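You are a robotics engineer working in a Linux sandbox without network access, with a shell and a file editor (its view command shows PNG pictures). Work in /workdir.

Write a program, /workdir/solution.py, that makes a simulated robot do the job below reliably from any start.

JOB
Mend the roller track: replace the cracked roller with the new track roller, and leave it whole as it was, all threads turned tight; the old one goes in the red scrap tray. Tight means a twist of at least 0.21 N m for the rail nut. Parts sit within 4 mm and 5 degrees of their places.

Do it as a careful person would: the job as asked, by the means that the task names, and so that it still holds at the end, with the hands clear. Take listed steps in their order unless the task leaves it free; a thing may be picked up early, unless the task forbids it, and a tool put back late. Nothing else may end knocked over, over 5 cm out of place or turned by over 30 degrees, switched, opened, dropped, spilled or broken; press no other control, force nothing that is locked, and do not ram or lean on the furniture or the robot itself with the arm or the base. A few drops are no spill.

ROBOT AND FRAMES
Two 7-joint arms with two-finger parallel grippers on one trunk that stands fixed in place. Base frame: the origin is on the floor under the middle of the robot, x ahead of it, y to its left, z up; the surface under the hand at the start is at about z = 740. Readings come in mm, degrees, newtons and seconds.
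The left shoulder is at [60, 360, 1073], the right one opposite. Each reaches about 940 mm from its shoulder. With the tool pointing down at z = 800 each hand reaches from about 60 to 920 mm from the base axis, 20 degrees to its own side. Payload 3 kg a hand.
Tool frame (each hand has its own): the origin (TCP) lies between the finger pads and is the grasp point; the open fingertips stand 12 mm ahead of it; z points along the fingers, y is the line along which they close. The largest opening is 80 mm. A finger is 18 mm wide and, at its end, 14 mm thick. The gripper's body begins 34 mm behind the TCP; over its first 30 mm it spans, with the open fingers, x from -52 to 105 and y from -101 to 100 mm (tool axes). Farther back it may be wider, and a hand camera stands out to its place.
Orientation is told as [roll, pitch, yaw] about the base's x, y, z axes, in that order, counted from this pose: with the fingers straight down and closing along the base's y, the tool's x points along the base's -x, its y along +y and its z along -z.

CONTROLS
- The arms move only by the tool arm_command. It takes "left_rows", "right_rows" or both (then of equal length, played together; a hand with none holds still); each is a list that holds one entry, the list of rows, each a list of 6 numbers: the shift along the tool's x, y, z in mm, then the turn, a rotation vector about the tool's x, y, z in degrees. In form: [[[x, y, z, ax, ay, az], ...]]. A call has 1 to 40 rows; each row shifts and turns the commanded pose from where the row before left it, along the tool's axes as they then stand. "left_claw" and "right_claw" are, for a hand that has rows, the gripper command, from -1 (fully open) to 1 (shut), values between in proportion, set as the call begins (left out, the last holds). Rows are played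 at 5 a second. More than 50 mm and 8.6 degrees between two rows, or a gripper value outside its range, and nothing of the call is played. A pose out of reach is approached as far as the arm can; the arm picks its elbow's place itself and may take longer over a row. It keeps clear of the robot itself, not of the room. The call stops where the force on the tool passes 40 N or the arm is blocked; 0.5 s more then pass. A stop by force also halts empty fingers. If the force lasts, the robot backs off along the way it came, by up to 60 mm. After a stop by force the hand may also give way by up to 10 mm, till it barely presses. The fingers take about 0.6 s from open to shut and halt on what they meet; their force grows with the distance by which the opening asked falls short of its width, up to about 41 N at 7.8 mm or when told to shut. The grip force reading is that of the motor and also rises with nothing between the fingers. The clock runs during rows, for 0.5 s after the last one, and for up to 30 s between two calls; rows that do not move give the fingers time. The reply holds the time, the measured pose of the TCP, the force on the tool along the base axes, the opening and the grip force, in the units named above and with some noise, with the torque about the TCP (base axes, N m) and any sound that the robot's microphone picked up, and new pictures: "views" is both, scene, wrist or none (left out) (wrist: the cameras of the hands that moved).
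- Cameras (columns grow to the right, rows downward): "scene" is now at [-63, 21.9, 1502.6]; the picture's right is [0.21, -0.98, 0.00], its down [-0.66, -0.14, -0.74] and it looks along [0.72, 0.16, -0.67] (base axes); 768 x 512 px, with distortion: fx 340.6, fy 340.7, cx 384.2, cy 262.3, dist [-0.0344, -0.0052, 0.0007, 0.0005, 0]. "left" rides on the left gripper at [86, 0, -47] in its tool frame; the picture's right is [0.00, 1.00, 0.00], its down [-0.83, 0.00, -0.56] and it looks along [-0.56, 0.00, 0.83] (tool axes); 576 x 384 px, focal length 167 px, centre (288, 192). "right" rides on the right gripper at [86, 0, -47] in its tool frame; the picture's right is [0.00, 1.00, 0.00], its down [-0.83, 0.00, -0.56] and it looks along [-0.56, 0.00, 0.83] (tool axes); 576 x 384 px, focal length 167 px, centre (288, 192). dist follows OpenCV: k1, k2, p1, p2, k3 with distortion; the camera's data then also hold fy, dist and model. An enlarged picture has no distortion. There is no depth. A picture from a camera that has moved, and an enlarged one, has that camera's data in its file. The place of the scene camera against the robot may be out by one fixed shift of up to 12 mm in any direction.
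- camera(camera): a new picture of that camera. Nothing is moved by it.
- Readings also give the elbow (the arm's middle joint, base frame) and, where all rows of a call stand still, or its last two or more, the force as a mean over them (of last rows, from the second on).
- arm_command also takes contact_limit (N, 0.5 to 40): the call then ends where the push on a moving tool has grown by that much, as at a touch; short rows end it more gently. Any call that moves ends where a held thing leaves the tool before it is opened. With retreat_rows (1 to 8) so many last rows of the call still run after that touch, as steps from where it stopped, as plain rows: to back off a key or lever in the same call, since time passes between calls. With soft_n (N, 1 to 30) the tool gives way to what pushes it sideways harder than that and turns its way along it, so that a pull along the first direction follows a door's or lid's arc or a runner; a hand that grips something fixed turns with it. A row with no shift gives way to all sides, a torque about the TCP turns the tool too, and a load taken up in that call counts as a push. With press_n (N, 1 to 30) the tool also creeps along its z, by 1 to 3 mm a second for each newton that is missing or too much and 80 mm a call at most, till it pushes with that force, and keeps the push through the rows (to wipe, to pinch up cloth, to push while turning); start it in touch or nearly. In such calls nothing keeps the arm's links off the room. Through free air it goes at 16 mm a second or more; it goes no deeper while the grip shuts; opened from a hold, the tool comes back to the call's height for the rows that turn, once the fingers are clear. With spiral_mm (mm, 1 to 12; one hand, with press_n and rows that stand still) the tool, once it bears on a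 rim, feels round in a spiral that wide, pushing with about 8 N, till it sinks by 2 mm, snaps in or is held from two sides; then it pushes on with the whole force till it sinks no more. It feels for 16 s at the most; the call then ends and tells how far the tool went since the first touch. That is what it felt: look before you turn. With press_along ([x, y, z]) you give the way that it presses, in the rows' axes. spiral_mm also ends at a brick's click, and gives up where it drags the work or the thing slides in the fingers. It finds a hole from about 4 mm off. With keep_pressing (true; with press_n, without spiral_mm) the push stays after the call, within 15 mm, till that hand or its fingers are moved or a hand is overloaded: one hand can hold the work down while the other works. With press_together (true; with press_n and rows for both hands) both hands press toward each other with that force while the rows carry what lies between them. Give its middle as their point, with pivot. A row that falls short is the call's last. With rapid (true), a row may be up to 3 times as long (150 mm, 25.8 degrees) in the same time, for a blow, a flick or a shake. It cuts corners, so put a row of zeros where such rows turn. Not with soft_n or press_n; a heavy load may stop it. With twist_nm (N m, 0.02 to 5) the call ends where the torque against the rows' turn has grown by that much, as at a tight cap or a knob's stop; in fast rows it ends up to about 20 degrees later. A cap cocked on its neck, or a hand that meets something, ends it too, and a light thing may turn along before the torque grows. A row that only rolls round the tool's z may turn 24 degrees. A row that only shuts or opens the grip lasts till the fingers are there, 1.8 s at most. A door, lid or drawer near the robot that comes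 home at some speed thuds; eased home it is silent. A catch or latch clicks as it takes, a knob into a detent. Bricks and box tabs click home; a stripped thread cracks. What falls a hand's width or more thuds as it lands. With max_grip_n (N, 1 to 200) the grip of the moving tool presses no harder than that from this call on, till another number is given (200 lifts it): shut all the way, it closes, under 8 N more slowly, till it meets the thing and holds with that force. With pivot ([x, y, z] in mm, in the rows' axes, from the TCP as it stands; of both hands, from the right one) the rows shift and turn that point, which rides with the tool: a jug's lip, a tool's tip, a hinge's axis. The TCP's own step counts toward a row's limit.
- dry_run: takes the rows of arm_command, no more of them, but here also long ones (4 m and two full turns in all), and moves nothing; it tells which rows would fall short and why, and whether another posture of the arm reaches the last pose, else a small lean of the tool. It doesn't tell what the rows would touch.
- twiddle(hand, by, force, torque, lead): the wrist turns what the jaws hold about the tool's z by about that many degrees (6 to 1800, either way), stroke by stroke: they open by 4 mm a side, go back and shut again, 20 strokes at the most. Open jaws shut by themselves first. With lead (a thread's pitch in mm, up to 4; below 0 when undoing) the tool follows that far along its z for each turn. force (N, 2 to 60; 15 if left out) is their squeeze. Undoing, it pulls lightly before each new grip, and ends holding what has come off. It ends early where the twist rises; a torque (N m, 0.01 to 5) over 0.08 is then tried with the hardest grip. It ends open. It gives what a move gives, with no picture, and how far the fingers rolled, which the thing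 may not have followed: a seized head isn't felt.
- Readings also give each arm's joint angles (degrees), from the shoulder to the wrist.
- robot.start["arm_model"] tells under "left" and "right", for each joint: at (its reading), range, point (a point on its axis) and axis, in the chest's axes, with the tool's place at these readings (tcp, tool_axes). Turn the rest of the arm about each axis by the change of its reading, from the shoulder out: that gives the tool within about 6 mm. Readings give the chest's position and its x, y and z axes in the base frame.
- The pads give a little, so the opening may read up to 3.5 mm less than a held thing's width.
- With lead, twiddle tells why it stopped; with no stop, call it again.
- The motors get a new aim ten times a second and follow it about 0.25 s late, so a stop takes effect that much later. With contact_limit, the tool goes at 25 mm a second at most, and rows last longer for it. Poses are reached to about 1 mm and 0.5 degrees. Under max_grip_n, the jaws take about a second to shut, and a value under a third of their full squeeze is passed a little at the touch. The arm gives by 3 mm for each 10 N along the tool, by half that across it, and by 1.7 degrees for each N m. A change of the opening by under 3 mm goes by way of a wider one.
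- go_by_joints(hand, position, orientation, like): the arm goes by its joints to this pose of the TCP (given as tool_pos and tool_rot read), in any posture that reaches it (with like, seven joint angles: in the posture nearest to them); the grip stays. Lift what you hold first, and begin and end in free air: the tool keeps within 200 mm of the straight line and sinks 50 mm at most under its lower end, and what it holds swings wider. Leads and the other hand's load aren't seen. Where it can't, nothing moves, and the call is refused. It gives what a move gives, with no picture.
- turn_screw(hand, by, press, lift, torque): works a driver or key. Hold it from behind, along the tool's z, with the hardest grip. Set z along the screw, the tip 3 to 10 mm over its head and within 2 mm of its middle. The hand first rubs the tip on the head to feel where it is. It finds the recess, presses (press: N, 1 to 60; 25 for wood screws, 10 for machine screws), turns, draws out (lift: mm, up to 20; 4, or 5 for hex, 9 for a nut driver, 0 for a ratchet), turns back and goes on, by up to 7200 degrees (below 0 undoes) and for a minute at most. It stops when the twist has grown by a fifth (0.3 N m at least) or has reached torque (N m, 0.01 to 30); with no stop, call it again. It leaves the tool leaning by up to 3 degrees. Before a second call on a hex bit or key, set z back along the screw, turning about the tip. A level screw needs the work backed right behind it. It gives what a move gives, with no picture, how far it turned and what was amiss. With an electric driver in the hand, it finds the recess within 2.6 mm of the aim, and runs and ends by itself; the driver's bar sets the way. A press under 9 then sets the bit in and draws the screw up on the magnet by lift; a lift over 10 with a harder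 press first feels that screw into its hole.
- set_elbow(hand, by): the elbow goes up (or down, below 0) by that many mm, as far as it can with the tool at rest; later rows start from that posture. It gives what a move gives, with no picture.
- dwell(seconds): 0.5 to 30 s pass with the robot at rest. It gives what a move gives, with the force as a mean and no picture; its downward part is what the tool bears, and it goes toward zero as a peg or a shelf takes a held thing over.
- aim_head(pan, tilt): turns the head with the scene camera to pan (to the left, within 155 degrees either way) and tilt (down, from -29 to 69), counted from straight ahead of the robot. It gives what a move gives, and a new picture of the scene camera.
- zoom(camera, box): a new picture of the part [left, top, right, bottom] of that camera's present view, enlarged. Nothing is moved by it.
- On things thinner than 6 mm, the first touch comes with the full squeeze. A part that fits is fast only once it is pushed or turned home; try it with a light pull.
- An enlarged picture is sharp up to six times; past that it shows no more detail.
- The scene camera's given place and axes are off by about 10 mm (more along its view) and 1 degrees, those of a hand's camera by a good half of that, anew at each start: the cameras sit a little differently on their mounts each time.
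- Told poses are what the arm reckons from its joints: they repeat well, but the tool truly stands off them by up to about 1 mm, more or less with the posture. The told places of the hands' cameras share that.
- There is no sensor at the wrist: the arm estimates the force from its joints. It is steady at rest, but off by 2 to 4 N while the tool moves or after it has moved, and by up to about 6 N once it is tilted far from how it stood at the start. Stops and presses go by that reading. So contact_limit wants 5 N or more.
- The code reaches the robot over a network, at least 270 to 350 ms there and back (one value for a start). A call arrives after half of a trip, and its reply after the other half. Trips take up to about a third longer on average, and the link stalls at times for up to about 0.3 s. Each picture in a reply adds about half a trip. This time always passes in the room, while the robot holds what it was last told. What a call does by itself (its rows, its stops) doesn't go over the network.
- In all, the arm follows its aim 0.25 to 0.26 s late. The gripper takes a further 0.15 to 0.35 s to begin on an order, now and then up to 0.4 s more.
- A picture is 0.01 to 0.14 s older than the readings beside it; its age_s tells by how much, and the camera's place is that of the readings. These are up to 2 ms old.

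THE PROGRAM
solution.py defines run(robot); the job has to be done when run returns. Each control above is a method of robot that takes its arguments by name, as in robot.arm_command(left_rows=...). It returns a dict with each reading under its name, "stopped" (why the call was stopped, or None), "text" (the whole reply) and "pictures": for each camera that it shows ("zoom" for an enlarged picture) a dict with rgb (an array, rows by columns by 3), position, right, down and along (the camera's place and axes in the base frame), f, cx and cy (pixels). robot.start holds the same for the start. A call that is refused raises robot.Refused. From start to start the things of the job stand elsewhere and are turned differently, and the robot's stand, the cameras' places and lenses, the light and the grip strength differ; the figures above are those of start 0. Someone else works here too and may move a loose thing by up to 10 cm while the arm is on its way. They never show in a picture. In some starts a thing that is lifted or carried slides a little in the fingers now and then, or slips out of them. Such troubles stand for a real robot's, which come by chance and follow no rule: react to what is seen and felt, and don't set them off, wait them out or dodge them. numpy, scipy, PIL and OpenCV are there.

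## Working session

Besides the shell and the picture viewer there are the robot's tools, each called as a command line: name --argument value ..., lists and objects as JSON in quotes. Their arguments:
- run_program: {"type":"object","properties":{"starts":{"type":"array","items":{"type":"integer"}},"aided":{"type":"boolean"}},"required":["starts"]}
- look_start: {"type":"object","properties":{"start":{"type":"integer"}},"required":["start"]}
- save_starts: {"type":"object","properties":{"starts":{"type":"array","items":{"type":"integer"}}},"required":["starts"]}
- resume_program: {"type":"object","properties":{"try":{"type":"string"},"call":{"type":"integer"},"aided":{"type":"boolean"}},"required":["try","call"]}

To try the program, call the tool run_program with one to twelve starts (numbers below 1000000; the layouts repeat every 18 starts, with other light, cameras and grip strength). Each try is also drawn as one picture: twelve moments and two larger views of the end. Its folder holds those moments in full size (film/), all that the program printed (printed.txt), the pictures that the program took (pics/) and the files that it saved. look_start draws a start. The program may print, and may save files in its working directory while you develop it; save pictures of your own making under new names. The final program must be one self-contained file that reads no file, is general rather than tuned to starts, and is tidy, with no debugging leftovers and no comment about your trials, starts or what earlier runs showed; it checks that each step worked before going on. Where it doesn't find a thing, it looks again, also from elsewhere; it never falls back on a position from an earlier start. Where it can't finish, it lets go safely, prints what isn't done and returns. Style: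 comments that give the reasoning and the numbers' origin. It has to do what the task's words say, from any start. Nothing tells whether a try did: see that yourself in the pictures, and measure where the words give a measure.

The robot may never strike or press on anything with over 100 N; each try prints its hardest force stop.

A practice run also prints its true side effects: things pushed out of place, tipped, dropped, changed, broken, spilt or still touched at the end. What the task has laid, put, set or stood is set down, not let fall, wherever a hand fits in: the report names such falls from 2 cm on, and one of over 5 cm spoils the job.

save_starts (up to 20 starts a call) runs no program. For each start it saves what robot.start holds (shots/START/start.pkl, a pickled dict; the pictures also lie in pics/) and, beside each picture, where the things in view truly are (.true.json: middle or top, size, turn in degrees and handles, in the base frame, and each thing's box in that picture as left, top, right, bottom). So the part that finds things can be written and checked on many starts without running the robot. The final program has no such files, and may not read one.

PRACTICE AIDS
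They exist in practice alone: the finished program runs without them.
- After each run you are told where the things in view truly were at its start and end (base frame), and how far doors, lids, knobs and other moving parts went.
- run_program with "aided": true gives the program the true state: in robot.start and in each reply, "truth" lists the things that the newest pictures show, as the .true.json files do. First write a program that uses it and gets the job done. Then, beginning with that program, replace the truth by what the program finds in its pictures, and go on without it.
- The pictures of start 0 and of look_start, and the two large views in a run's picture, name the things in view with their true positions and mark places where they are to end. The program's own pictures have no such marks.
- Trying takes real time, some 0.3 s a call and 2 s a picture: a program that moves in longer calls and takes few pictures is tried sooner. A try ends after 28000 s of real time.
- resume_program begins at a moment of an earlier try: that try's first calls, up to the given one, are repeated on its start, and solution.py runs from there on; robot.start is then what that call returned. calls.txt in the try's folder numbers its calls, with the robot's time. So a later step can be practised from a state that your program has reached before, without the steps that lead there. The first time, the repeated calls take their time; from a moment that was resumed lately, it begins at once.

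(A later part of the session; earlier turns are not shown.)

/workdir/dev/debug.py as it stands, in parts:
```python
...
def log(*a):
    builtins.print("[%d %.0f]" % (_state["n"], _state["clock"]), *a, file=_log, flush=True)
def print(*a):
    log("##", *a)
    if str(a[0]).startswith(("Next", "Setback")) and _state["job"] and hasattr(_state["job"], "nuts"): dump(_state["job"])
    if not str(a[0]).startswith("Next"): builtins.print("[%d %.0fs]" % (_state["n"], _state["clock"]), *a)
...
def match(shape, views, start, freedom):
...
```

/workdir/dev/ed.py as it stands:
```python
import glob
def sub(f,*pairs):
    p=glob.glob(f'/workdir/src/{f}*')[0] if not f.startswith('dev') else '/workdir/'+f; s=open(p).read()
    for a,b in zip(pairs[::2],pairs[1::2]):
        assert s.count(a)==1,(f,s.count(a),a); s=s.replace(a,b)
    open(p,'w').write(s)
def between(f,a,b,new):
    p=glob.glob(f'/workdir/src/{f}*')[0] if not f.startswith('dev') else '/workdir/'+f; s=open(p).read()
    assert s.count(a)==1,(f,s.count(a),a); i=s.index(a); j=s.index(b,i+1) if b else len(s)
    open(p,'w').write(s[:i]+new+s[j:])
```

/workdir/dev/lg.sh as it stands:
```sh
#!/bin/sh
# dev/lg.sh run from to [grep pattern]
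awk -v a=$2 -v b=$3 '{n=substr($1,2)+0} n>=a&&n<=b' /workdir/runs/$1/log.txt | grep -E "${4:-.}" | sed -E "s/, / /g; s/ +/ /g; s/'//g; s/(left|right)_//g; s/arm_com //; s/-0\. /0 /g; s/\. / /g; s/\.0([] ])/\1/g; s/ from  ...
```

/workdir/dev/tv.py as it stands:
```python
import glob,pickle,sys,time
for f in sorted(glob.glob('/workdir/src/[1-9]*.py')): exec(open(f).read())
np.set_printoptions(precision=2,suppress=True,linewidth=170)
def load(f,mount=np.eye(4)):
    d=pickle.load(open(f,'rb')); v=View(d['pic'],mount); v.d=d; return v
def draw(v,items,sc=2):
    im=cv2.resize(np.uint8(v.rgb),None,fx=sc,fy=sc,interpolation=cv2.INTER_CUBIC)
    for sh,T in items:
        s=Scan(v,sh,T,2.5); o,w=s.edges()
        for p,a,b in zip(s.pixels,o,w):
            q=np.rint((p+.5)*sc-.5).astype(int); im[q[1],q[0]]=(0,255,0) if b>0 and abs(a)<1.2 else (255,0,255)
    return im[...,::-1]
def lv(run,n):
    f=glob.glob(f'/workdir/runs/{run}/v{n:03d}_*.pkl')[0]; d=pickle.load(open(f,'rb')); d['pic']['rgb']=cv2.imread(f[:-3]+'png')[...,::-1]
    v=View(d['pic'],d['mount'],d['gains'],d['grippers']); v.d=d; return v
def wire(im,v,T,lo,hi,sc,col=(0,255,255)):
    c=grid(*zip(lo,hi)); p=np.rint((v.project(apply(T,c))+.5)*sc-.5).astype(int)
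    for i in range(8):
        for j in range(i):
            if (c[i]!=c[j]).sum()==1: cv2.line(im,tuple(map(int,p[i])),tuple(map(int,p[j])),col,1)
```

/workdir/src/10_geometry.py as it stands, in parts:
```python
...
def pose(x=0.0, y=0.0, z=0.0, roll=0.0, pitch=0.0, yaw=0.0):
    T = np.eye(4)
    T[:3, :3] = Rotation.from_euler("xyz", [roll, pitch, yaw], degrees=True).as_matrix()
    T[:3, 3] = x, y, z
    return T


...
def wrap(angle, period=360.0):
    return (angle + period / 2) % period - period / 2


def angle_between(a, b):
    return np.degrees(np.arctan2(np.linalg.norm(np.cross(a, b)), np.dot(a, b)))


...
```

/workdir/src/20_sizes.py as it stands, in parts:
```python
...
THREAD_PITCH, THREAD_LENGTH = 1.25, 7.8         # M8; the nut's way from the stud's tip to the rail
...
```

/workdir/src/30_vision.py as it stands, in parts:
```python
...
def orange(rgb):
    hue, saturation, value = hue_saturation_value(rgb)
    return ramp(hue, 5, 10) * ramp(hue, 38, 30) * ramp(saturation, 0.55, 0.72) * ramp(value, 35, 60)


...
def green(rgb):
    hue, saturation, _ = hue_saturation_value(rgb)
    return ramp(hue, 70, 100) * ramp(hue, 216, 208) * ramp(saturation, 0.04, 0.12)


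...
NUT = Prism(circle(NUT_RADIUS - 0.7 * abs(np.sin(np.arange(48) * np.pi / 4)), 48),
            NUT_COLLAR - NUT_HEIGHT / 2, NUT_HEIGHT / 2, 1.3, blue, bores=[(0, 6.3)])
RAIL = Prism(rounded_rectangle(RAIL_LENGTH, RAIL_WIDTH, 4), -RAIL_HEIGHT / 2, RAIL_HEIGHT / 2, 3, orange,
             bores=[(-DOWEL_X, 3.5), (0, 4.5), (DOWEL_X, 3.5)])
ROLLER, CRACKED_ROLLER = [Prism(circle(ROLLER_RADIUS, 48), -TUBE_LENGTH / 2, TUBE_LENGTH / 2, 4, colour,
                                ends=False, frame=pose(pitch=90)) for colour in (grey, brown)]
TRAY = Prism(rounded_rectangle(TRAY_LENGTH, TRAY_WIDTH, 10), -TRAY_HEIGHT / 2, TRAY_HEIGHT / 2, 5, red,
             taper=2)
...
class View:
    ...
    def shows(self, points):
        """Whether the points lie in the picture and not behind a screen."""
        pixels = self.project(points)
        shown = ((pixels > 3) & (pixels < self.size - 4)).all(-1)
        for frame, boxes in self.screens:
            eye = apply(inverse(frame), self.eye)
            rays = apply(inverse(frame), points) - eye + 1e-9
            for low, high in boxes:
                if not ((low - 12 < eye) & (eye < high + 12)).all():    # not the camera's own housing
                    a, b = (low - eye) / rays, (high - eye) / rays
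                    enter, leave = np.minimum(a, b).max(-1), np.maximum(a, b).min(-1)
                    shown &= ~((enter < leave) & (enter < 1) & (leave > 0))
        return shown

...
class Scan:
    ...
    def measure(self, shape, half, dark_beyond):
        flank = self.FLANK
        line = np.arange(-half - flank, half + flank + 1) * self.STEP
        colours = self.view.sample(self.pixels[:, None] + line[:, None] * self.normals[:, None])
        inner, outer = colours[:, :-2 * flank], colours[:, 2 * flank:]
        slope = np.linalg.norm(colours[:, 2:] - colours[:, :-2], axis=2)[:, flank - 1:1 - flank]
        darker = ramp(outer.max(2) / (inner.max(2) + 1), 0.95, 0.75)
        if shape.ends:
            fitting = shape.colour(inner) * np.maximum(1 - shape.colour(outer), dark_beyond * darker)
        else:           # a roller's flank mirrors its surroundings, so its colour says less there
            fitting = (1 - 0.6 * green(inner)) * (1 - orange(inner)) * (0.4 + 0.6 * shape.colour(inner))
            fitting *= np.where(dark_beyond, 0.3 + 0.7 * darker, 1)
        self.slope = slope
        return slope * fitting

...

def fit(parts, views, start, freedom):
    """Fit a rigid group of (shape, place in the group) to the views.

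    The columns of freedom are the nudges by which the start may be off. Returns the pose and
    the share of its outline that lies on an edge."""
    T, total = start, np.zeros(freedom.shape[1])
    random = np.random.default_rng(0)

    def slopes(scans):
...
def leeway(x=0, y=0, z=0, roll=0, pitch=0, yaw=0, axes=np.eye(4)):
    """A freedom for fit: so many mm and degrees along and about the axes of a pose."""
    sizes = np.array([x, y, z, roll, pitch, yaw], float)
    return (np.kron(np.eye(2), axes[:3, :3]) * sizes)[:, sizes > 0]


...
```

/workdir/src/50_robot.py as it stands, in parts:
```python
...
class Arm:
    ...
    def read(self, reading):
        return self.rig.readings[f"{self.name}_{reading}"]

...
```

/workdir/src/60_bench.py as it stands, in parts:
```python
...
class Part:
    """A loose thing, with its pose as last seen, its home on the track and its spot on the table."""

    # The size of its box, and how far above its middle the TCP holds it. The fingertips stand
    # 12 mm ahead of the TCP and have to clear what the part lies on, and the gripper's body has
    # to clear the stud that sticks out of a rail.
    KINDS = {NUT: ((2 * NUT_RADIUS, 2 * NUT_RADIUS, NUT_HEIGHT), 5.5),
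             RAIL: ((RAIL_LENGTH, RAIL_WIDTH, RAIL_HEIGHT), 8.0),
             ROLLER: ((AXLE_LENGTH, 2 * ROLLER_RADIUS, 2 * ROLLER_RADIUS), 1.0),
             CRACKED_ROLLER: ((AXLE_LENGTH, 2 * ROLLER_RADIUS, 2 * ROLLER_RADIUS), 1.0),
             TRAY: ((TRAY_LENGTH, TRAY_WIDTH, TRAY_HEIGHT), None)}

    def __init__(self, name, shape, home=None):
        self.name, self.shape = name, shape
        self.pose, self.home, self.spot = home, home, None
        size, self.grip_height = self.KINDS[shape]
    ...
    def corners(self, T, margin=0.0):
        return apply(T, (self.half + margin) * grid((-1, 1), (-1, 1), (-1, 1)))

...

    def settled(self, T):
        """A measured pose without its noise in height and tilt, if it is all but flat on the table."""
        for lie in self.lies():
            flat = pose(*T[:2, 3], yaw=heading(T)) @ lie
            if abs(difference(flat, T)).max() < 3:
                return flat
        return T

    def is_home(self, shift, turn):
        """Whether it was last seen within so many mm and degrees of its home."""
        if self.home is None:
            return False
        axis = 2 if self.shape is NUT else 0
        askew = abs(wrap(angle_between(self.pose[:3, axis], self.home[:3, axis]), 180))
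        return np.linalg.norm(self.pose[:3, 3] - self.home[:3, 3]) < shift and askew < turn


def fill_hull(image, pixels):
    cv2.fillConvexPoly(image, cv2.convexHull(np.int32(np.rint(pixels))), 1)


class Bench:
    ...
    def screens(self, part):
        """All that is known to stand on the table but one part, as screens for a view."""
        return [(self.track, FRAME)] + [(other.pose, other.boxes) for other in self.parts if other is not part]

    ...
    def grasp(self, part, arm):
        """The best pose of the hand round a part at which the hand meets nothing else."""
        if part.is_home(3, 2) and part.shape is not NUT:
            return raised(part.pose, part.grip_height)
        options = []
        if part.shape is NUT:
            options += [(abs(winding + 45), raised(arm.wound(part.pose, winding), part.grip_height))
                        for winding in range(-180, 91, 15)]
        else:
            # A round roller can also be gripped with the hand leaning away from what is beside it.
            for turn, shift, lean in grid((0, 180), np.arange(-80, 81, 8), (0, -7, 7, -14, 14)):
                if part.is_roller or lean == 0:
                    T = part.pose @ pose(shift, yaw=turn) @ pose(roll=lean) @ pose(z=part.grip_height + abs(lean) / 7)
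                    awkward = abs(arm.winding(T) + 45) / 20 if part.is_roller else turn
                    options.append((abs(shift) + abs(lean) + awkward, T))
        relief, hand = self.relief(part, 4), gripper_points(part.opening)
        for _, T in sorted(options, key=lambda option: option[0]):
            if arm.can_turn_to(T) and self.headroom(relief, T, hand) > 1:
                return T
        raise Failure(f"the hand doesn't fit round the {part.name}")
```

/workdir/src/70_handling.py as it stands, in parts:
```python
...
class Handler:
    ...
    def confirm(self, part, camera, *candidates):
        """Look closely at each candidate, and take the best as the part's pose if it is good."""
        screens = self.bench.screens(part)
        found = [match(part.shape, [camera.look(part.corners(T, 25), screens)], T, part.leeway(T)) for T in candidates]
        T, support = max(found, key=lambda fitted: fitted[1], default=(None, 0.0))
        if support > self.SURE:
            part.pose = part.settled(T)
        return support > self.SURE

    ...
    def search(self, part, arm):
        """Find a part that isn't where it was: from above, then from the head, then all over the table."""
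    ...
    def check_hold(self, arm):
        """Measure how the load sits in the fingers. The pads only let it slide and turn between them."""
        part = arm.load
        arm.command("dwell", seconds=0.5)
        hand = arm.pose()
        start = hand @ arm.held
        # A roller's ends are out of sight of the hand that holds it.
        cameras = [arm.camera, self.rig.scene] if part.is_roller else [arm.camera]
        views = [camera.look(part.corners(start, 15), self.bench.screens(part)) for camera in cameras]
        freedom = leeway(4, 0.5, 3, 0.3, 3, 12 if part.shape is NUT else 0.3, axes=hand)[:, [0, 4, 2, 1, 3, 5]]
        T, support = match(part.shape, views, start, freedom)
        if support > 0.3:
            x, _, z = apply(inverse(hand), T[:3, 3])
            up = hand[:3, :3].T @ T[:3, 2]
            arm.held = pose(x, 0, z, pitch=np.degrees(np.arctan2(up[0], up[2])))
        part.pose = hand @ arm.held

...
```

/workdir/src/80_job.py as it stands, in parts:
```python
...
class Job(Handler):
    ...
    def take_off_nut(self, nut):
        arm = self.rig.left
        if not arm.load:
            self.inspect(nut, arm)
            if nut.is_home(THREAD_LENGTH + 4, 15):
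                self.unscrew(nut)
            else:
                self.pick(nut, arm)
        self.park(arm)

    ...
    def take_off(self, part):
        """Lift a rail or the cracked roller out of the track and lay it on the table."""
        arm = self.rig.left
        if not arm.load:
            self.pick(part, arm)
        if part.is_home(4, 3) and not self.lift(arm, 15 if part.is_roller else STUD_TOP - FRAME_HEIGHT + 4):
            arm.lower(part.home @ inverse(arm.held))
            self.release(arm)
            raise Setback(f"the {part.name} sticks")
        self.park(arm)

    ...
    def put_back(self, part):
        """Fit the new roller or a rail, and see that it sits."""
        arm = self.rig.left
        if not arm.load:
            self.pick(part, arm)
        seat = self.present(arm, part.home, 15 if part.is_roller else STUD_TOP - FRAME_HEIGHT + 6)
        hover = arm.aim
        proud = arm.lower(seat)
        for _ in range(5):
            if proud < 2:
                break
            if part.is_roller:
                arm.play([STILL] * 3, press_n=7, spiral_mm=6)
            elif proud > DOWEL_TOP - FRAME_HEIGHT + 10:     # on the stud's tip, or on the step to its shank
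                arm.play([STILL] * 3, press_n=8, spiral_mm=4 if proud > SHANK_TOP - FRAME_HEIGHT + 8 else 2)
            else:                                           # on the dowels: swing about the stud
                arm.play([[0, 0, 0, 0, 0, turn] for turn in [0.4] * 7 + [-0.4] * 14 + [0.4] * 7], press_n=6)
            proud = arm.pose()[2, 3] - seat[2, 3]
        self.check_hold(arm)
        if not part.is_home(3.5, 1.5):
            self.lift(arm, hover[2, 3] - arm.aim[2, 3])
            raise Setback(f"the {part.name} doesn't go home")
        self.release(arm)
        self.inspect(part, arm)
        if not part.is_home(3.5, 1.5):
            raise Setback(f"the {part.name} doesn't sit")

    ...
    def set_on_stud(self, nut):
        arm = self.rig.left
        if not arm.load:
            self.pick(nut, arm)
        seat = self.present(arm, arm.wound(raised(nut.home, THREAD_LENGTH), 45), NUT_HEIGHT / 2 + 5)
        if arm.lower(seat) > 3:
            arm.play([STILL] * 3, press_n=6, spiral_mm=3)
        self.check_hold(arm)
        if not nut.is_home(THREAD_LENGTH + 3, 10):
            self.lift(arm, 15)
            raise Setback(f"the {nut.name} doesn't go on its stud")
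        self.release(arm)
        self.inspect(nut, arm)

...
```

```bash
cd /workdir; dev/lg.sh 018_start19 22 28 "tray"; dev/lg.sh 018_start23 22 28 "tray"; echo; dev/lg.sh 018_start30 150 168 "match|held|##"; echo; W=230 dev/lg.sh 018_start30 190 243 | sed -E 's/ tz [-0-9.]+ j7 [-0-9.]+//; s/stopped: the push on the tool grew by the contact limit/STOP/' | cut -c1-190
```

```text
[25 56] match red scrap tray [v025_scene] 0.72 [ 788.3 -219.2 760 0 0 0 ] 
[25 56] match red scrap tray [v025_scene] 0.30 [ 942.4 -221.2 760 0 0 -1.3] 
[26 56] match red scrap tray [v026_scene] 0.60 [ 791.1 -220 760 0 0 0 ] 
[27 56] ## Looking for the scrap tray.
[25 56] match red scrap tray [v025_scene] 0.83 [ 740.3 -221 760 0 0 -0.1] 
[25 56] match red scrap tray [v025_scene] 0.35 [ 860.6 -219 760 0 0 1.3] 
[26 56] match red scrap tray [v026_scene] 0.56 [ 741.7 -220.1 760 0 0 0 ] 
[27 56] match red scrap tray [v027_scene] 0.18 [ 853.8 -219.8 760 0 0 0.2] 
[28 56] ## Looking for the scrap tray.

[153 433] match cracked roller [v152_left v153_scene] 0.76 [489.4 200.5 785.9 0 0 -90.4] TRUE [489 201 786] yaw -90 tilt 0
[153 433] held cracked roller [ 1.5 -0.8 -0.2]
[157 442] ## Next: lay the cracked roller in the tray.
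[161 462] ## Looking for the cracked roller.
[163 465] match cracked roller [v163_right] 0.97 [511.5 263.8 765.2 0 -0.5 70.8] TRUE [512 264 765] yaw -109 tilt 108
[163 465] match cracked roller [v163_right] 0.61 [540.7 350.2 762.8 -0.1 0.9 71.6] TRUE [512 264 765] yaw -109 tilt 108
[163 465] match cracked roller [v163_right] 0.41 [486 190.4 765.2 0 -0.2 70.8] TRUE [512 264 765] yaw -109 tilt 108
[164 465] match cracked roller [v164_right] 0.98 [511.5 263.9 765.1 0 -0.3 70.9] TRUE [512 264 765] yaw -109 tilt 108
[165 465] match cracked roller [v165_right] 0.57 [539.1 343.7 764.4 -0.1 1.5 71.1] TRUE [512 264 765] yaw -109 tilt 108
[166 465] match cracked roller [v166_right] 0.46 [486.5 191.5 764.7 0 -0.4 70.9] TRUE [512 264 765] yaw -109 tilt 108
[168 471] match cracked roller [v168_right] 0.92 [510.5 263.6 765.8 0 -0.2 70.9] TRUE [512 264 765] yaw -109 tilt 108

[190 525] l {rows: 32 claw: -0.55} [773.2 520 832.7] [-0.1 -0.1 -67.6] [-0.1 -1.7 -1.5] 62.4 0.1 left joints allow a turn about the tools z of: [150 -220]
[191 525] match track roller [v191_left] 0.97 [773.9 524.1 771 0 0 -67.6] TRUE [775 522 771] yaw -68 tilt 0
[192 527] l {rows: 2} [773.4 523.6 828.1] [0 -0.1 -67.6] [0.7 -1.8 -0.4] 62.4 0.1 left joints allow a turn about the tools z of: [150 -220]
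[193 531] l {rows: 14 cl: 9.0} [773.5 523.8 773.6] [0 -0.1 -67.6] [2.1 -1.6 -0.4] 62.4 0 left joints allow a turn about the tools z of: [150 -210]
[194 533] l {rows: 4 max_grip_n: 200 claw: 1.0} [773.4 523.4 773.7] [0.1 0.2 -67.5] [2.2 -1.9 -0.6] 49.2 43.7 left joints allow a turn about the tools z of: [150 -210]
[195 534] l dwell {seconds: 0.5} [773.4 523.4 773.7] [0.1 0.2 -67.5] [2.3 -2 -0.5] 49.2 43.1
[197 534] match track roller [v196_left v197_scene] 0.79 [774.3 521.4 770.9 0.1 0 -67.7] TRUE [774 521 771] yaw -68 tilt 0
[197 534] held new roller [ 2.2 -2.8 -0.2]
[198 544] l {rows: 40} [681 222.9 846] [0.2 0.3 -90.3] [0.7 -0.9 -3] 49.2 43.9 left joints allow a turn about the tools z of: [170 -230]
[199 546] l {rows: 3} [701.9 201.7 831.2] [0.3 0.2 -90.3] [0.8 -1.5 -2.2] 49.2 44.2 left joints allow a turn about the tools z of: [160 -220]
[200 547] l dwell {seconds: 0.5} [701.9 202 831.1] [0.2 0.2 -90.3] [1.3 -1.2 -2.6] 49.2 43.6
[202 547] match track roller [v201_left v202_scene] 0.93 [702 199.8 828.1 0.2 -0.1 -90.4] TRUE [702 200 828] yaw -90 tilt 0
[202 547] held new roller [ 2.2 -3 -0.3]
[203 550] l {rows: 5} [702.3 202.2 803] [-0.3 0.2 -89.8] [-0.6 -1.5 -2.1] 49.2 44.3 left joints allow a turn about the tools z of: [160 -220]
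[204 552] l {rows: 7 cl: 7.0} [703 202.7 787.9] [-0.3 0.2 -89.8] [0.5 -1.2 -3.1] 49.2 43.6 left joints allow a turn about the tools z of: [160 -220] stopped in row 7 (left hand): the force o
[205 554] l dwell {seconds: 0.5} [703.1 202.7 788.1] [-0.3 0.2 -89.8] [0.6 -1.4 -3] 49.2 44
[207 554] match track roller [v206_left v207_scene] 0.93 [703.1 200.2 785.3 -0.3 0 -89.8] TRUE [703 200 785] yaw -90 tilt 0
[207 554] held new roller [ 2.5 -2.8 -0.2]
[208 556] l {rows: 1 claw: -0.55} [702.7 202.5 788] [-0.2 0.2 -89.8] [0.4 -0.8 -0.9] 62.4 0.1 left joints allow a turn about the tools z of: [160 -220]
[209 558] l {rows: 4} [701.9 202.7 832.3] [-0.2 0.2 -89.8] [0.9 -2 -0.8] 62.4 0.1 left joints allow a turn about the tools z of: [160 -220]
[210 559] l {rows: 3 claw: -0.55} [702.3 200.3 845.5] [-0.3 0.2 -89.8] [1.5 -1.6 -1.1] 62.4 0.1 left joints allow a turn about the tools z of: [160 -220]
[211 559] match track roller [v211_left] 1.00 [702.5 201.7 785.1 -0.3 0 -89.9] TRUE [702 200 785] yaw -90 tilt 0
[211 559] ## Next: fit the left rail.
[212 565] l {rows: 20 claw: 0.15} [579.1 433.9 826.9] [0.1 -0.4 -0.1] [1.1 -1.7 -1.4] 34.2 0.1 left joints allow a turn about the tools z of: [240 -170]
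[213 565] match guide rail [v213_left] 0.99 [586.2 433.7 760.4 0 0.2 -0.1] TRUE [586 434 760] yaw -90 tilt 0
[214 567] l {rows: 2} [586.8 434 812.6] [0.1 -0.2 -0.2] [0.8 -2.1 0] 34.2 0.1 left joints allow a turn about the tools z of: [240 -170]
[215 570] l {rows: 12 cl: 9.0} [586.2 433.4 767.9] [0.1 -0.2 -0.2] [0.9 -0.2 -1.6] 34.2 0 left joints allow a turn about the tools z of: [240 -170]
[216 572] l {rows: 4 max_grip_n: 200 claw: 1.0} [586.1 433.3 767.9] [0.1 -0.2 -0.2] [1.7 -0.3 -0.7] 21.9 43.9 left joints allow a turn about the tools z of: [240 -170]
[217 574] l dwell {seconds: 0.5} [586.1 433.3 767.9] [0.1 -0.3 -0.2] [-0.2 -1.3 3] 21.9 43.8
[218 574] match guide rail [v218_left] 0.40 [579.3 433.2 760.1 0.1 -0.1 -0.2] TRUE [586 433 760] yaw -90 tilt 0
[218 574] held left rail [-6.9 -7.8 0.2]
[219 579] l {rows: 19} [747.3 315.6 884] [-0.4 -0.1 -0.2] [0.9 -0.6 -3.1] 21.9 43.3 left joints allow a turn about the tools z of: [240 -140]
[220 580] l dwell {seconds: 0.5} [747.2 315.8 884.1] [-0.3 -0.1 -0.2] [1 -0.3 -2.6] 21.9 44.1
[221 580] match guide rail [v221_left] 0.32 [738.4 315.6 876.4 -0.3 0 -0.2] TRUE [748 316 876] yaw -90 tilt 0
[221 580] held left rail [-8.8 -7.7 0.1]
[222 582] l {rows: 2} [749.1 314.6 879.1] [0.2 0 0.3] [0.8 -1.2 -2.7] 21.9 44.2 left joints allow a turn about the tools z of: [240 -140]
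[223 584] l {rows: 22 cl: 7.0} [749.3 314.7 874.2] [0.1 0 0.3] [1.1 -0.5 -3.1] 21.9 44.4 left joints allow a turn about the tools z of: [240 -140] stopped in row 5 (left hand): the force on 
[224 602] l {rows: 3 press_n: 8 spiral_mm: 4} [748.7 313.5 874.1] [0.1 -0.2 0.7] [2.7 -0.1 5] 21.9 44.2 left joints allow a turn about the tools z of: [240 -140] the left tool went since the
[225 619] l {rows: 3 press_n: 8 spiral_mm: 4} [748.5 312.4 874] [0.3 -0.2 0] [2.2 1.1 4.5] 21.9 44.1 left joints allow a turn about the tools z of: [240 -140] the left tool went since the fi
[226 636] l {rows: 3 press_n: 8 spiral_mm: 4} [748.4 310.8 874.2] [0 -0.4 -0.1] [3 0.3 5.2] 21.9 44.2 left joints allow a turn about the tools z of: [240 -140] the left tool went since the f
[227 653] l {rows: 3 press_n: 8 spiral_mm: 4} [748.7 310 873.9] [0 -0.2 0] [3.1 1.1 5.1] 21.9 44 left joints allow a turn about the tools z of: [240 -140] the left tool went since the first 
[228 670] l {rows: 3 press_n: 8 spiral_mm: 4} [748.3 308.6 873.9] [0.4 0 -0.1] [3.2 -0.7 4.3] 21.9 44.3 left joints allow a turn about the tools z of: [240 -140] the left tool went since the
[229 671] l dwell {seconds: 0.5} [748.3 308.6 873.9] [0.4 0 -0.1] [3 -1.1 4.8] 21.9 44.1
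[230 671] match guide rail [v230_left] 0.34 [740.8 308.4 866.3 0.4 0.2 -0.2] TRUE [748 309 866] yaw -90 tilt 1
[230 671] held left rail [-7.5 -7.6 0.2]
[231 673] l {rows: 2 cl: 14.0} [747.4 307.1 876.6] [0.3 0.1 0] [1.4 -0.2 -3.5] 21.9 43.9 left joints allow a turn about the tools z of: [240 -140]
[231 673] ## Setback: the left rail doesnt go home.
[232 674] l {rows: 3} [747.4 314.4 882.4] [-0.2 0 0.5] [1.7 -2.4 -2.9] 21.9 43.7 left joints allow a turn about the tools z of: [240 -140]
[233 676] l dwell {seconds: 0.5} [747.3 314.5 882.2] [-0.2 0 0.5] [2.4 -2.3 -2.6] 21.9 43.9
[234 676] match guide rail [v234_left] 0.31 [740.3 314.3 874.4 -0.2 0.3 0.4] TRUE [747 315 874] yaw -90 tilt 1
[234 676] held left rail [-7 -7.8 0.3]
[235 678] l {rows: 2} [747.3 314.4 880.1] [-0.2 -0.5 0] [1.2 -2.4 -2.6] 21.9 43.4 left joints allow a turn about the tools z of: [240 -140]
[236 680] l {rows: 23 cl: 7.0} [747.4 314.4 874] [-0.2 -0.5 0] [2.5 -2 -3.7] 21.9 44.1 left joints allow a turn about the tools z of: [240 -140] stopped in row 5 (left hand): the force on th
[237 697] l {rows: 3 press_n: 8 spiral_mm: 4} [745.9 314 874] [-0.2 -0.6 0] [2.4 -4.1 4] 21.9 44 left joints allow a turn about the tools z of: [240 -140] the left tool went since the first 
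[238 714] l {rows: 3 press_n: 8 spiral_mm: 4} [744.7 313 874.1] [-0.1 -0.6 -0.4] [1.4 -3.4 4.6] 21.9 43.9 left joints allow a turn about the tools z of: [240 -140] the left tool went since t
[239 720] l {rows: 3 press_n: 8 spiral_mm: 4} [740.9 315.7 858] [-0.1 -0.3 -0.3] [2 -1.3 -3.3] 21.9 43.8 left joints allow a turn about the tools z of: [240 -140] the left tool went since th
[240 728] l {rows: 3 press_n: 8 spiral_mm: 2} [740.2 315.3 818.1] [-0.1 -0.7 -0.2] [1.7 -1.3 -2.8] 21.9 44.9 left joints allow a turn about the tools z of: [240 -140] the left tool went sinc
[241 729] l dwell {seconds: 0.5} [740.3 315.3 818.2] [-0.1 -0.6 -0.2] [1 -1.3 -2.7] 21.9 43.8
[242 729] match guide rail [v242_left] 0.49 [733.4 315.4 810.1 -0.1 0.1 -0.2] TRUE [740 315 810] yaw -90 tilt 0
[242 729] held left rail [-7 -8 0.7]
[243 735] l {rows: 21 cl: 14.0} [739.7 315.5 878.7] [-0.1 -0.6 -0.3] [1.2 -1.4 -5.1] 21.9 44.3 left joints allow a turn about the tools z of: [240 -140]
[243 735] ## Setback: the left rail doesnt go home.
```

```bash
cd /workdir && sed -i 's/s\/contact_limit\/cl\//s\/contact_limit\/cl\/; s\/(left|right) joints allow[^]]*]\/\/g; s\/stopped in row ([0-9]+) \\((left|right) hand\\):\/STOP\\1\//' dev/lg.sh; dev/lg.sh 018_start33 185 215 "match|held|##"; cat > dev/t8.py <<'EOF'
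exec(open('/workdir/dev/tv.py').read())
r='018_start30'; ims=[]
v=lv(r,218); ims.append(draw(v,[(RAIL,pose(579.3,433.2,760.1,.1,-.1,-.2))],2)[:,300:850])
v=lv(r,221); ims.append(draw(v,[(RAIL,pose(747.3,315.6,876.4,-.3,0,-.2))],2)[:,300:850])
v=lv('018_start23',26); ims.append(draw(v,[(TRAY,pose(741.7,-220.1,760))],2)[150:918,450:1100])
cv2.imwrite('dev/v.png',np.hstack(ims))
EOF
python3 dev/t8.py
```

```text
[187 519] match track roller [v187_left] 0.96 [703.8 150.8 785.2 -0.1 0.2 -89.8] TRUE [703 150 785] yaw 90 tilt 0
[187 519] ## Next: fit the left rail.
[189 526] match guide rail [v189_left] 1.00 [561.9 389.1 760.8 0 0.2 -30.1] TRUE [562 388 760] yaw -120 tilt 0
[194 536] match guide rail [v194_left] 0.47 [562.2 389.7 760.4 0.2 0 -30.3] TRUE [562 389 760] yaw -120 tilt 0
[194 536] held left rail [-1.2 -8.3 -0.1]
[197 543] match guide rail [v197_left] 0.49 [740.7 267.2 875.7 -0.2 0 0.4] TRUE [741 266 875] yaw -90 tilt 0
[197 543] held left rail [-1.1 -8.4 -0.3]
[202 569] match guide rail [v202_left] 0.58 [741 266 810.4 0 -0.1 -0.5] TRUE [741 265 810] yaw -91 tilt 0
[202 569] held left rail [-0.9 -8 -0.9]
[203 575] ## Setback: the left rail doesnt go home.
[206 578] match guide rail [v206_left] 0.48 [741.7 266.6 874.2 0 0 -0.7] TRUE [742 266 874] yaw -91 tilt 0
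[206 578] held left rail [-1.3 -8.2 -1.1]
[210 586] match guide rail [v210_left] 0.57 [740.7 265.9 810.4 0.1 0 0.7] TRUE [741 265 810] yaw -89 tilt 0
[210 586] held left rail [-1.5 -8.5 -1 ]
[214 592] match guide rail [v214_left] 0.99 [740.9 265.9 810.9 0 0.2 0.7] TRUE [741 265 810] yaw -89 tilt 0
[214 592] ## Next: fit the right rail.
```

View /workdir/dev/v.png

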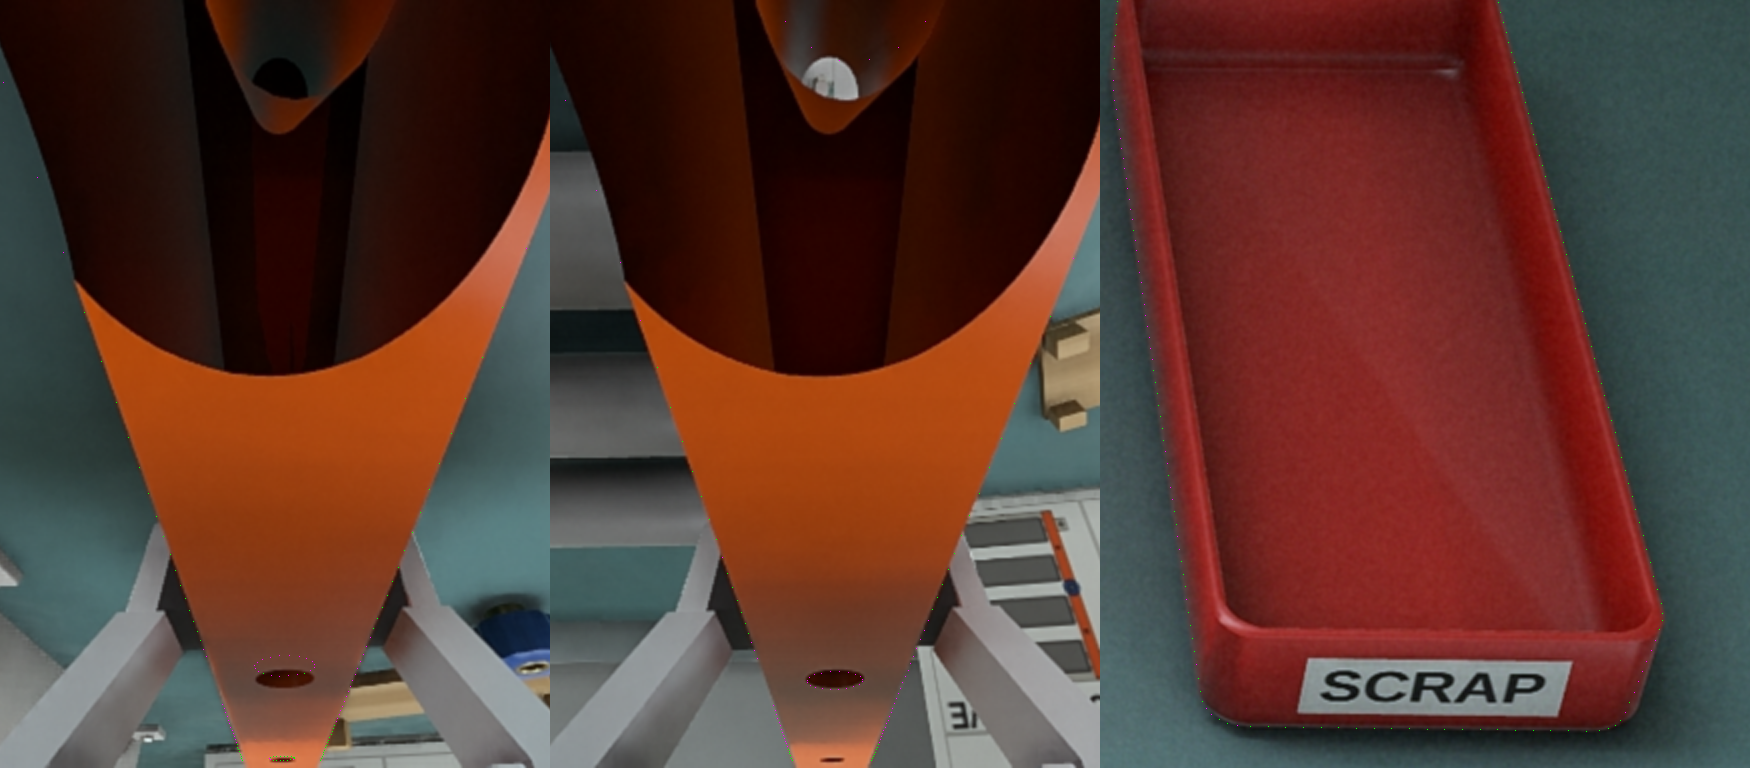

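```bash
cd /workdir && cat > dev/reg.py <<'EOF'
"""replay logged matches: python3 dev/reg.py 'runs/018*' [name filter]"""
exec(open('/workdir/dev/tv.py').read())
import re,collections
from multiprocessing import Pool
SH={"rail nut":NUT,"guide rail":RAIL,"track roller":ROLLER,"cracked roller":CRACKED_ROLLER,"red scrap tray":TRAY}
def cases(d):
    L=open(d+'/log.txt').read().split('\n')
    for i,l in enumerate(L):
        m=re.search(r"match (.*?) (\[.*?\]) ([\d.]+) \[(.*?)\] from \[(.*?)\] ?(TRUE (\[.*?\]) yaw (\S+) tilt (\S+))?",l)
        if m and (len(sys.argv)<3 or sys.argv[2] in m[1]):
            yield d[5:],m[1],eval(m[2]),float(m[3]),pose(*map(float,m[5].split())),eval(m[7]) if m[7] else None,' held ' in L[i+1]
def do(c):
    cv2.setNumThreads(1)
    r,name,tags,s0,start,true,held=c; sh=SH[name]; V=[lv(r,int(t[1:4])) for t in tags]; p=Part('',sh)
    F=p.hold_leeway(V[0].screens[0 if 'left' in tags[0] else 1][0]) if held else p.leeway(start)
    T,s=match(sh,V,start,F)
    e=None if true is None else T[:3,3]-true
    if true is not None and np.linalg.norm(start[:3,3]-true)>25 and np.linalg.norm(e)>12: kind='false'
    else: kind='held' if held else tags[0][5:]
    if kind in('false','scene') and V[0].f<400 and 'scene' in tags[0]: kind+='-wide'
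    return name,kind,r,tags[0],s0,s,e
if __name__=='__main__':
    C=[c for d in sorted(glob.glob(sys.argv[1])) for c in cases(d)]
    G=collections.defaultdict(list)
    for x in Pool(8).map(do,C): G[x[:2]].append(x[2:])
    for k,v in sorted(G.items()):
        s=np.array([x[3] for x in v]); E=[(np.linalg.norm(x[4]),x) for x in v if x[4] is not None]; w=v[s.argmax() if 'false' in k[1] else s.argmin()]
        print(*k,len(v),'old %.2f..%.2f new %.2f..%.2f'%(min(x[2] for x in v),max(x[2] for x in v),s.min(),s.max()),w[0][:3]+w[0][9:],w[1][:4],end=' ')
        if E and 'false' not in k[1]: b=max(E,key=lambda x:x[0])[1]; print('err med %.1f max'%np.median([x[0] for x in E]),b[4].round(1),b[0],b[1][:4],end='')
        print()
EOF
python3 - <<'EOF'
exec(open('/workdir/dev/ed.py').read())
sub('30','''.all(-1)
        for frame, boxes''','''.all(-1)
        shown &= np.linalg.norm(points - self.eye, axis=-1) > 36        # nothing nearer is pictured
        for frame, boxes''')
between('30','        if shape.ends:','        self.slope','''        # A glossy flank mirrors its surroundings, so a strong edge counts even where the colour fades.
        fitting = 0.4 + 0.6 * shape.colour(inner)
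        if shape.ends:
            fitting *= np.maximum((1 - shape.colour(outer)) * np.where(dark_beyond, shape.colour(inner), 1),
                                  dark_beyond * darker)
        else:
            fitting *= (1 - 0.6 * green(inner)) * (1 - orange(inner)) * np.where(dark_beyond, 0.3 + 0.7 * darker, 1)
''')
sub('60','RAIL_HEIGHT), 8.0)','RAIL_HEIGHT), 11.0)','NUT_HEIGHT), 5.5)','NUT_HEIGHT), 5.0)','''    def settled(''','''    def hold_leeway(self, hand):
        """The same in the fingers, where it can only slide and turn between the pads."""
        return np.c_[leeway(x=4, pitch=3, axes=hand),
                     leeway(y=0.5, z=3, roll=0.3, yaw=12 if self.shape is NUT else 0.3, axes=hand)]

    def settled(''')
between('60','    def is_home(','\n\ndef fill_hull','''    def is_home(self, proud=2.5):
        """Whether it was last seen at its home, or up to so many mm straight above it.

        One end of a roller that misses its pocket lifts its middle by 4.5 mm."""
        offset = self.pose[:3, 3] - self.home[:3, 3]
        axis, limit = (2, 12) if self.shape is NUT else (0, 3)
        askew = abs(wrap(angle_between(self.pose[:3, axis], self.home[:3, axis]), 180))
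        return np.linalg.norm(offset[:2]) < 4 and abs(offset[2]) < proud and askew < limit
''')
sub('70','''        freedom = leeway(4, 0.5, 3, 0.3, 3, 12 if part.shape is NUT else 0.3, axes=hand)[:, [0, 4, 2, 1, 3, 5]]
''','','views, start, freedom)','views, start, part.hold_leeway(hand))','part.corners(T, 25)','part.corners(T, part.width)')
sub('80','if nut.is_home(THREAD_LENGTH + 4, 15):\n                self.uns','if nut.is_home(THREAD_LENGTH + 3):\n                self.uns','THREAD_LENGTH + 4, 15','THREAD_LENGTH + 3','THREAD_LENGTH + 3, 10','THREAD_LENGTH + 3','is_home(4, 3)','is_home()',
'is_home(3.5, 1.5):\n            self.lift','is_home():\n            self.lift','is_home(3.5, 1.5)','is_home()')
sub('60','is_home(3, 2)','is_home()')
EOF
nproc; export OMP_NUM_THREADS=1; time python3 dev/reg.py 'runs/01[678]*'
```

```text
2
cracked roller false 4 old 0.41..0.61 new 0.37..0.57 01830 v165 
cracked roller held 22 old 0.70..0.99 new 0.70..1.00 01833 v152 err med 1.2 max [-4.5  0.1  1.6] 017_start0 v154
cracked roller left 6 old 0.84..0.94 new 0.91..0.95 0170 v122 err med 1.1 max [-0.2 -3.2 -0.3] 017_start0 v122
cracked roller right 12 old 0.00..0.99 new 0.00..0.99 0170 v161 err med 1.5 max [ 1.   4.8 -1.4] 018_start30 v163
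guide rail held 43 old 0.28..0.93 new 0.70..0.99 01830 v267 err med 0.7 max [0.8 1.7 0.5] 018_start33 v221
guide rail left 17 old 0.96..1.00 new 0.96..1.00 0171 v091 err med 1.2 max [-1.1 -0.8  1.1] 017_start1 v091
rail nut held 18 old 0.43..0.62 new 0.54..0.78 0170 v054 err med 1.1 max [0.9 3.  0.8] 018_start33 v286
rail nut left 20 old 0.69..0.86 new 0.74..0.93 01833 v281 err med 1.1 max [0.6 1.7 1. ] 018_start33 v298
red scrap tray false 1 old 0.25..0.25 new 0.17..0.17 01823 v041 
red scrap tray left 10 old 0.28..0.80 new 0.30..0.90 01819 v044 err med 1.1 max [2.8 0.2 0. ] 018_start30 v040
red scrap tray scene 32 old 0.18..0.79 new 0.28..0.90 01823 v027 err med 1.2 max [3.4 1.6 0. ] 018_start33 v155
red scrap tray scene-wide 20 old 0.30..0.86 new 0.16..0.96 01819 v025 
track roller false 10 old 0.39..0.59 new 0.39..0.60 0170 v022 
track roller false-wide 70 old 0.27..0.74 new 0.25..0.76 0170 v021 
track roller held 6 old 0.79..1.00 new 0.78..1.00 01830 v196 err med 0.7 max [ 0.4  1.2 -0. ] 018_start33 v177
track roller left 4 old 0.96..1.00 new 0.96..1.00 01833 v187 err med 1.5 max [-1.1  2.3  0. ] 018_start30 v191
track roller scene 14 old 0.84..1.00 new 0.84..1.00 01611 v022 err med 2.2 max [-5.3 -2.   3.8] 016_start5 v022
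track roller scene-wide 14 old 0.68..0.98 new 0.69..0.98 0160 v021 err med 2.7 max [ 4.8  2.5 -5.2] 018_start30 v021
real	0m16.156s
user	0m30.941s
sys	0m0.369s
```

```bash
cd /workdir && W=330 dev/lg.sh 018_start33 286 322 | awk 'NR<17||NR>31' | sed -E 's/max_grip_n/mg/' 
```

```text
[286 814] match rail nut [v286_left] 0.43 [678 -88 750.1 0.1 -1 -74.8] TRUE [677 -91 749] yaw -105 tilt 0
[286 814] held right nut [-1.7 -4.1 -1 ]
[287 819] l {rows: 18} [742.8 36.8 869.1] [0.1 0.9 19.4] [-0.1 -1.4 0] 29.1 34.5 tz -0.23 j7 49.8 
[288 820] l dwell {seconds: 0.5} [742.9 36.7 869.1] [0.1 0.9 19.3] [0.1 -0.9 -0.3] 29.1 35.1 tz -0.19 j7 49.8
[289 820] match rail nut [v289_left] 0.54 [742.1 36.2 864.5 0.1 -0.3 25.9] TRUE [743 36 864] yaw -4 tilt 1
[289 820] held right nut [-0.9 -4.6 -1.2]
[290 822] l {rows: 2} [742.3 36.2 865.5] [0.1 1.4 19.8] [2.4 0 -0.3] 29.1 35.1 tz -0.08 j7 50 
[291 824] l {rows: 7 cl: 7.0} [742.3 35.9 860.2] [0.2 1.4 19.8] [0.1 -1.5 0.5] 29.1 35.1 tz -0.1 j7 50  STOP5 the force on the tool changed by as much as was asked; the commanded pose now lies on the rows line as far along as the tool got
[292 828] l {rows: 3 press_n: 6 spiral_mm: 3} [740.4 36 851.7] [0.1 1.4 19.8] [0.5 -1.5 2.5] 29.1 34.5 tz -0.05 j7 50.1  the left tool went since the first touch: [-2.1 0.2 -8.3] STOP3 it sank and bears again or is held from two sides; the commanded pose is now the measured one
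[293 830] l dwell {seconds: 0.5} [740.4 36 851.7] [0.1 1.4 19.8] [0.5 -1.1 1.6] 29.1 34.1 tz -0.07 j7 50.1
[294 830] match rail nut [v294_left] 0.56 [739.4 35.4 847.3 0.1 -1.2 27.2] TRUE [740 35 846] yaw -3 tilt 0
[294 830] held right nut [-1 -4.4 -2.6]
[295 832] l {rows: 1 claw: -0.05} [740.4 35.9 851.7] [0.1 1.4 19.8] [0.1 -1.4 1.4] 41.9 0.1 tz -0.02 j7 50.1 
[296 834] l {rows: 4} [740.1 36.3 897] [0.1 1.4 19.8] [1.5 -0.9 0.4] 41.9 0 tz -0.06 j7 49.8 
[297 837] l {rows: 14 claw: -0.05} [739.4 35.3 912.4] [0.1 0 -70.5] [2.6 -0.3 1.3] 41.9 0 tz 0 j7 -34.5 
[298 837] match rail nut [v298_left] 0.70 [740.6 36.6 846.8 0.1 -1.2 27.1] TRUE [740 35 846] yaw -3 tilt 0
[314 909] l {rows: 15 claw: -0.05} [741.2 36.9 842.8] [0 0.1 54.3] [1.9 -1.3 0.4] 41.9 0.1 tz -0.04 j7 82.6 
[315 915] l {rows: 15 mg: 15 twist_nm: 0.2 claw: 1.0} [740.4 36 842.3] [-0.1 0 142.4] [0.5 -3.9 1.4] 29.1 14.2 tz -0.03 j7 -172.3  STOP15 the torque grew by the amount asked; the commanded pose is now the measured one
[316 957] l twiddle {hand: left by: 180 force: 20 torque: 0.35 lead: 1.25} [740.6 35.9 843.7] [-0.1 0.5 160.6] [1.8 -0.1 0.3] 68.2 0.1 tz -0.12 j7 -156.7 fingers rolled: 143 strokes: 4 stopped: the twist at the wrist rose to the torque asked for
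[317 984] l twiddle {hand: left by: 180 force: 20 torque: 0.28 lead: 1.25} [740.3 36.6 843.8] [0.1 -0.1 -68.1] [0.9 -1.8 -1.4] 44.6 0 tz -0.18 j7 -34.8 fingers rolled: 44 strokes: 3 stopped: the twist at the wrist rose to the torque asked for
[318 986] l {rows: 1 claw: -0.05} [740.2 36.8 874] [0.1 -0.1 -68] [-0.7 -3.1 0.4] 41.9 0 tz -0.04 j7 -35.1 
[319 987] l {rows: 3 claw: -0.05} [741.1 36.5 905.3] [0 0 -70.3] [1.3 -0.9 2] 41.9 0 tz -0.19 j7 -37.5 
[320 987] match rail nut [v320_left] 0.74 [740.5 36.6 839.2 0 0 6.7] TRUE [740 35 839] yaw -23 tilt 0
[321 997] l {rows: 40} [392.4 505.4 1052.4] [-0.1 -0.3 -10.7] [1.3 -1.9 0.3] 41.9 0.1 tz -0.12 j7 -33.8 
[322 999] l {rows: 8} [329.1 589.5 1079.5] [-0.1 -0.2 0.1] [1 -0.7 1.3] 41.9 0 tz -0.01 j7 -35.5 
[322 999] ## The track is mended.
```

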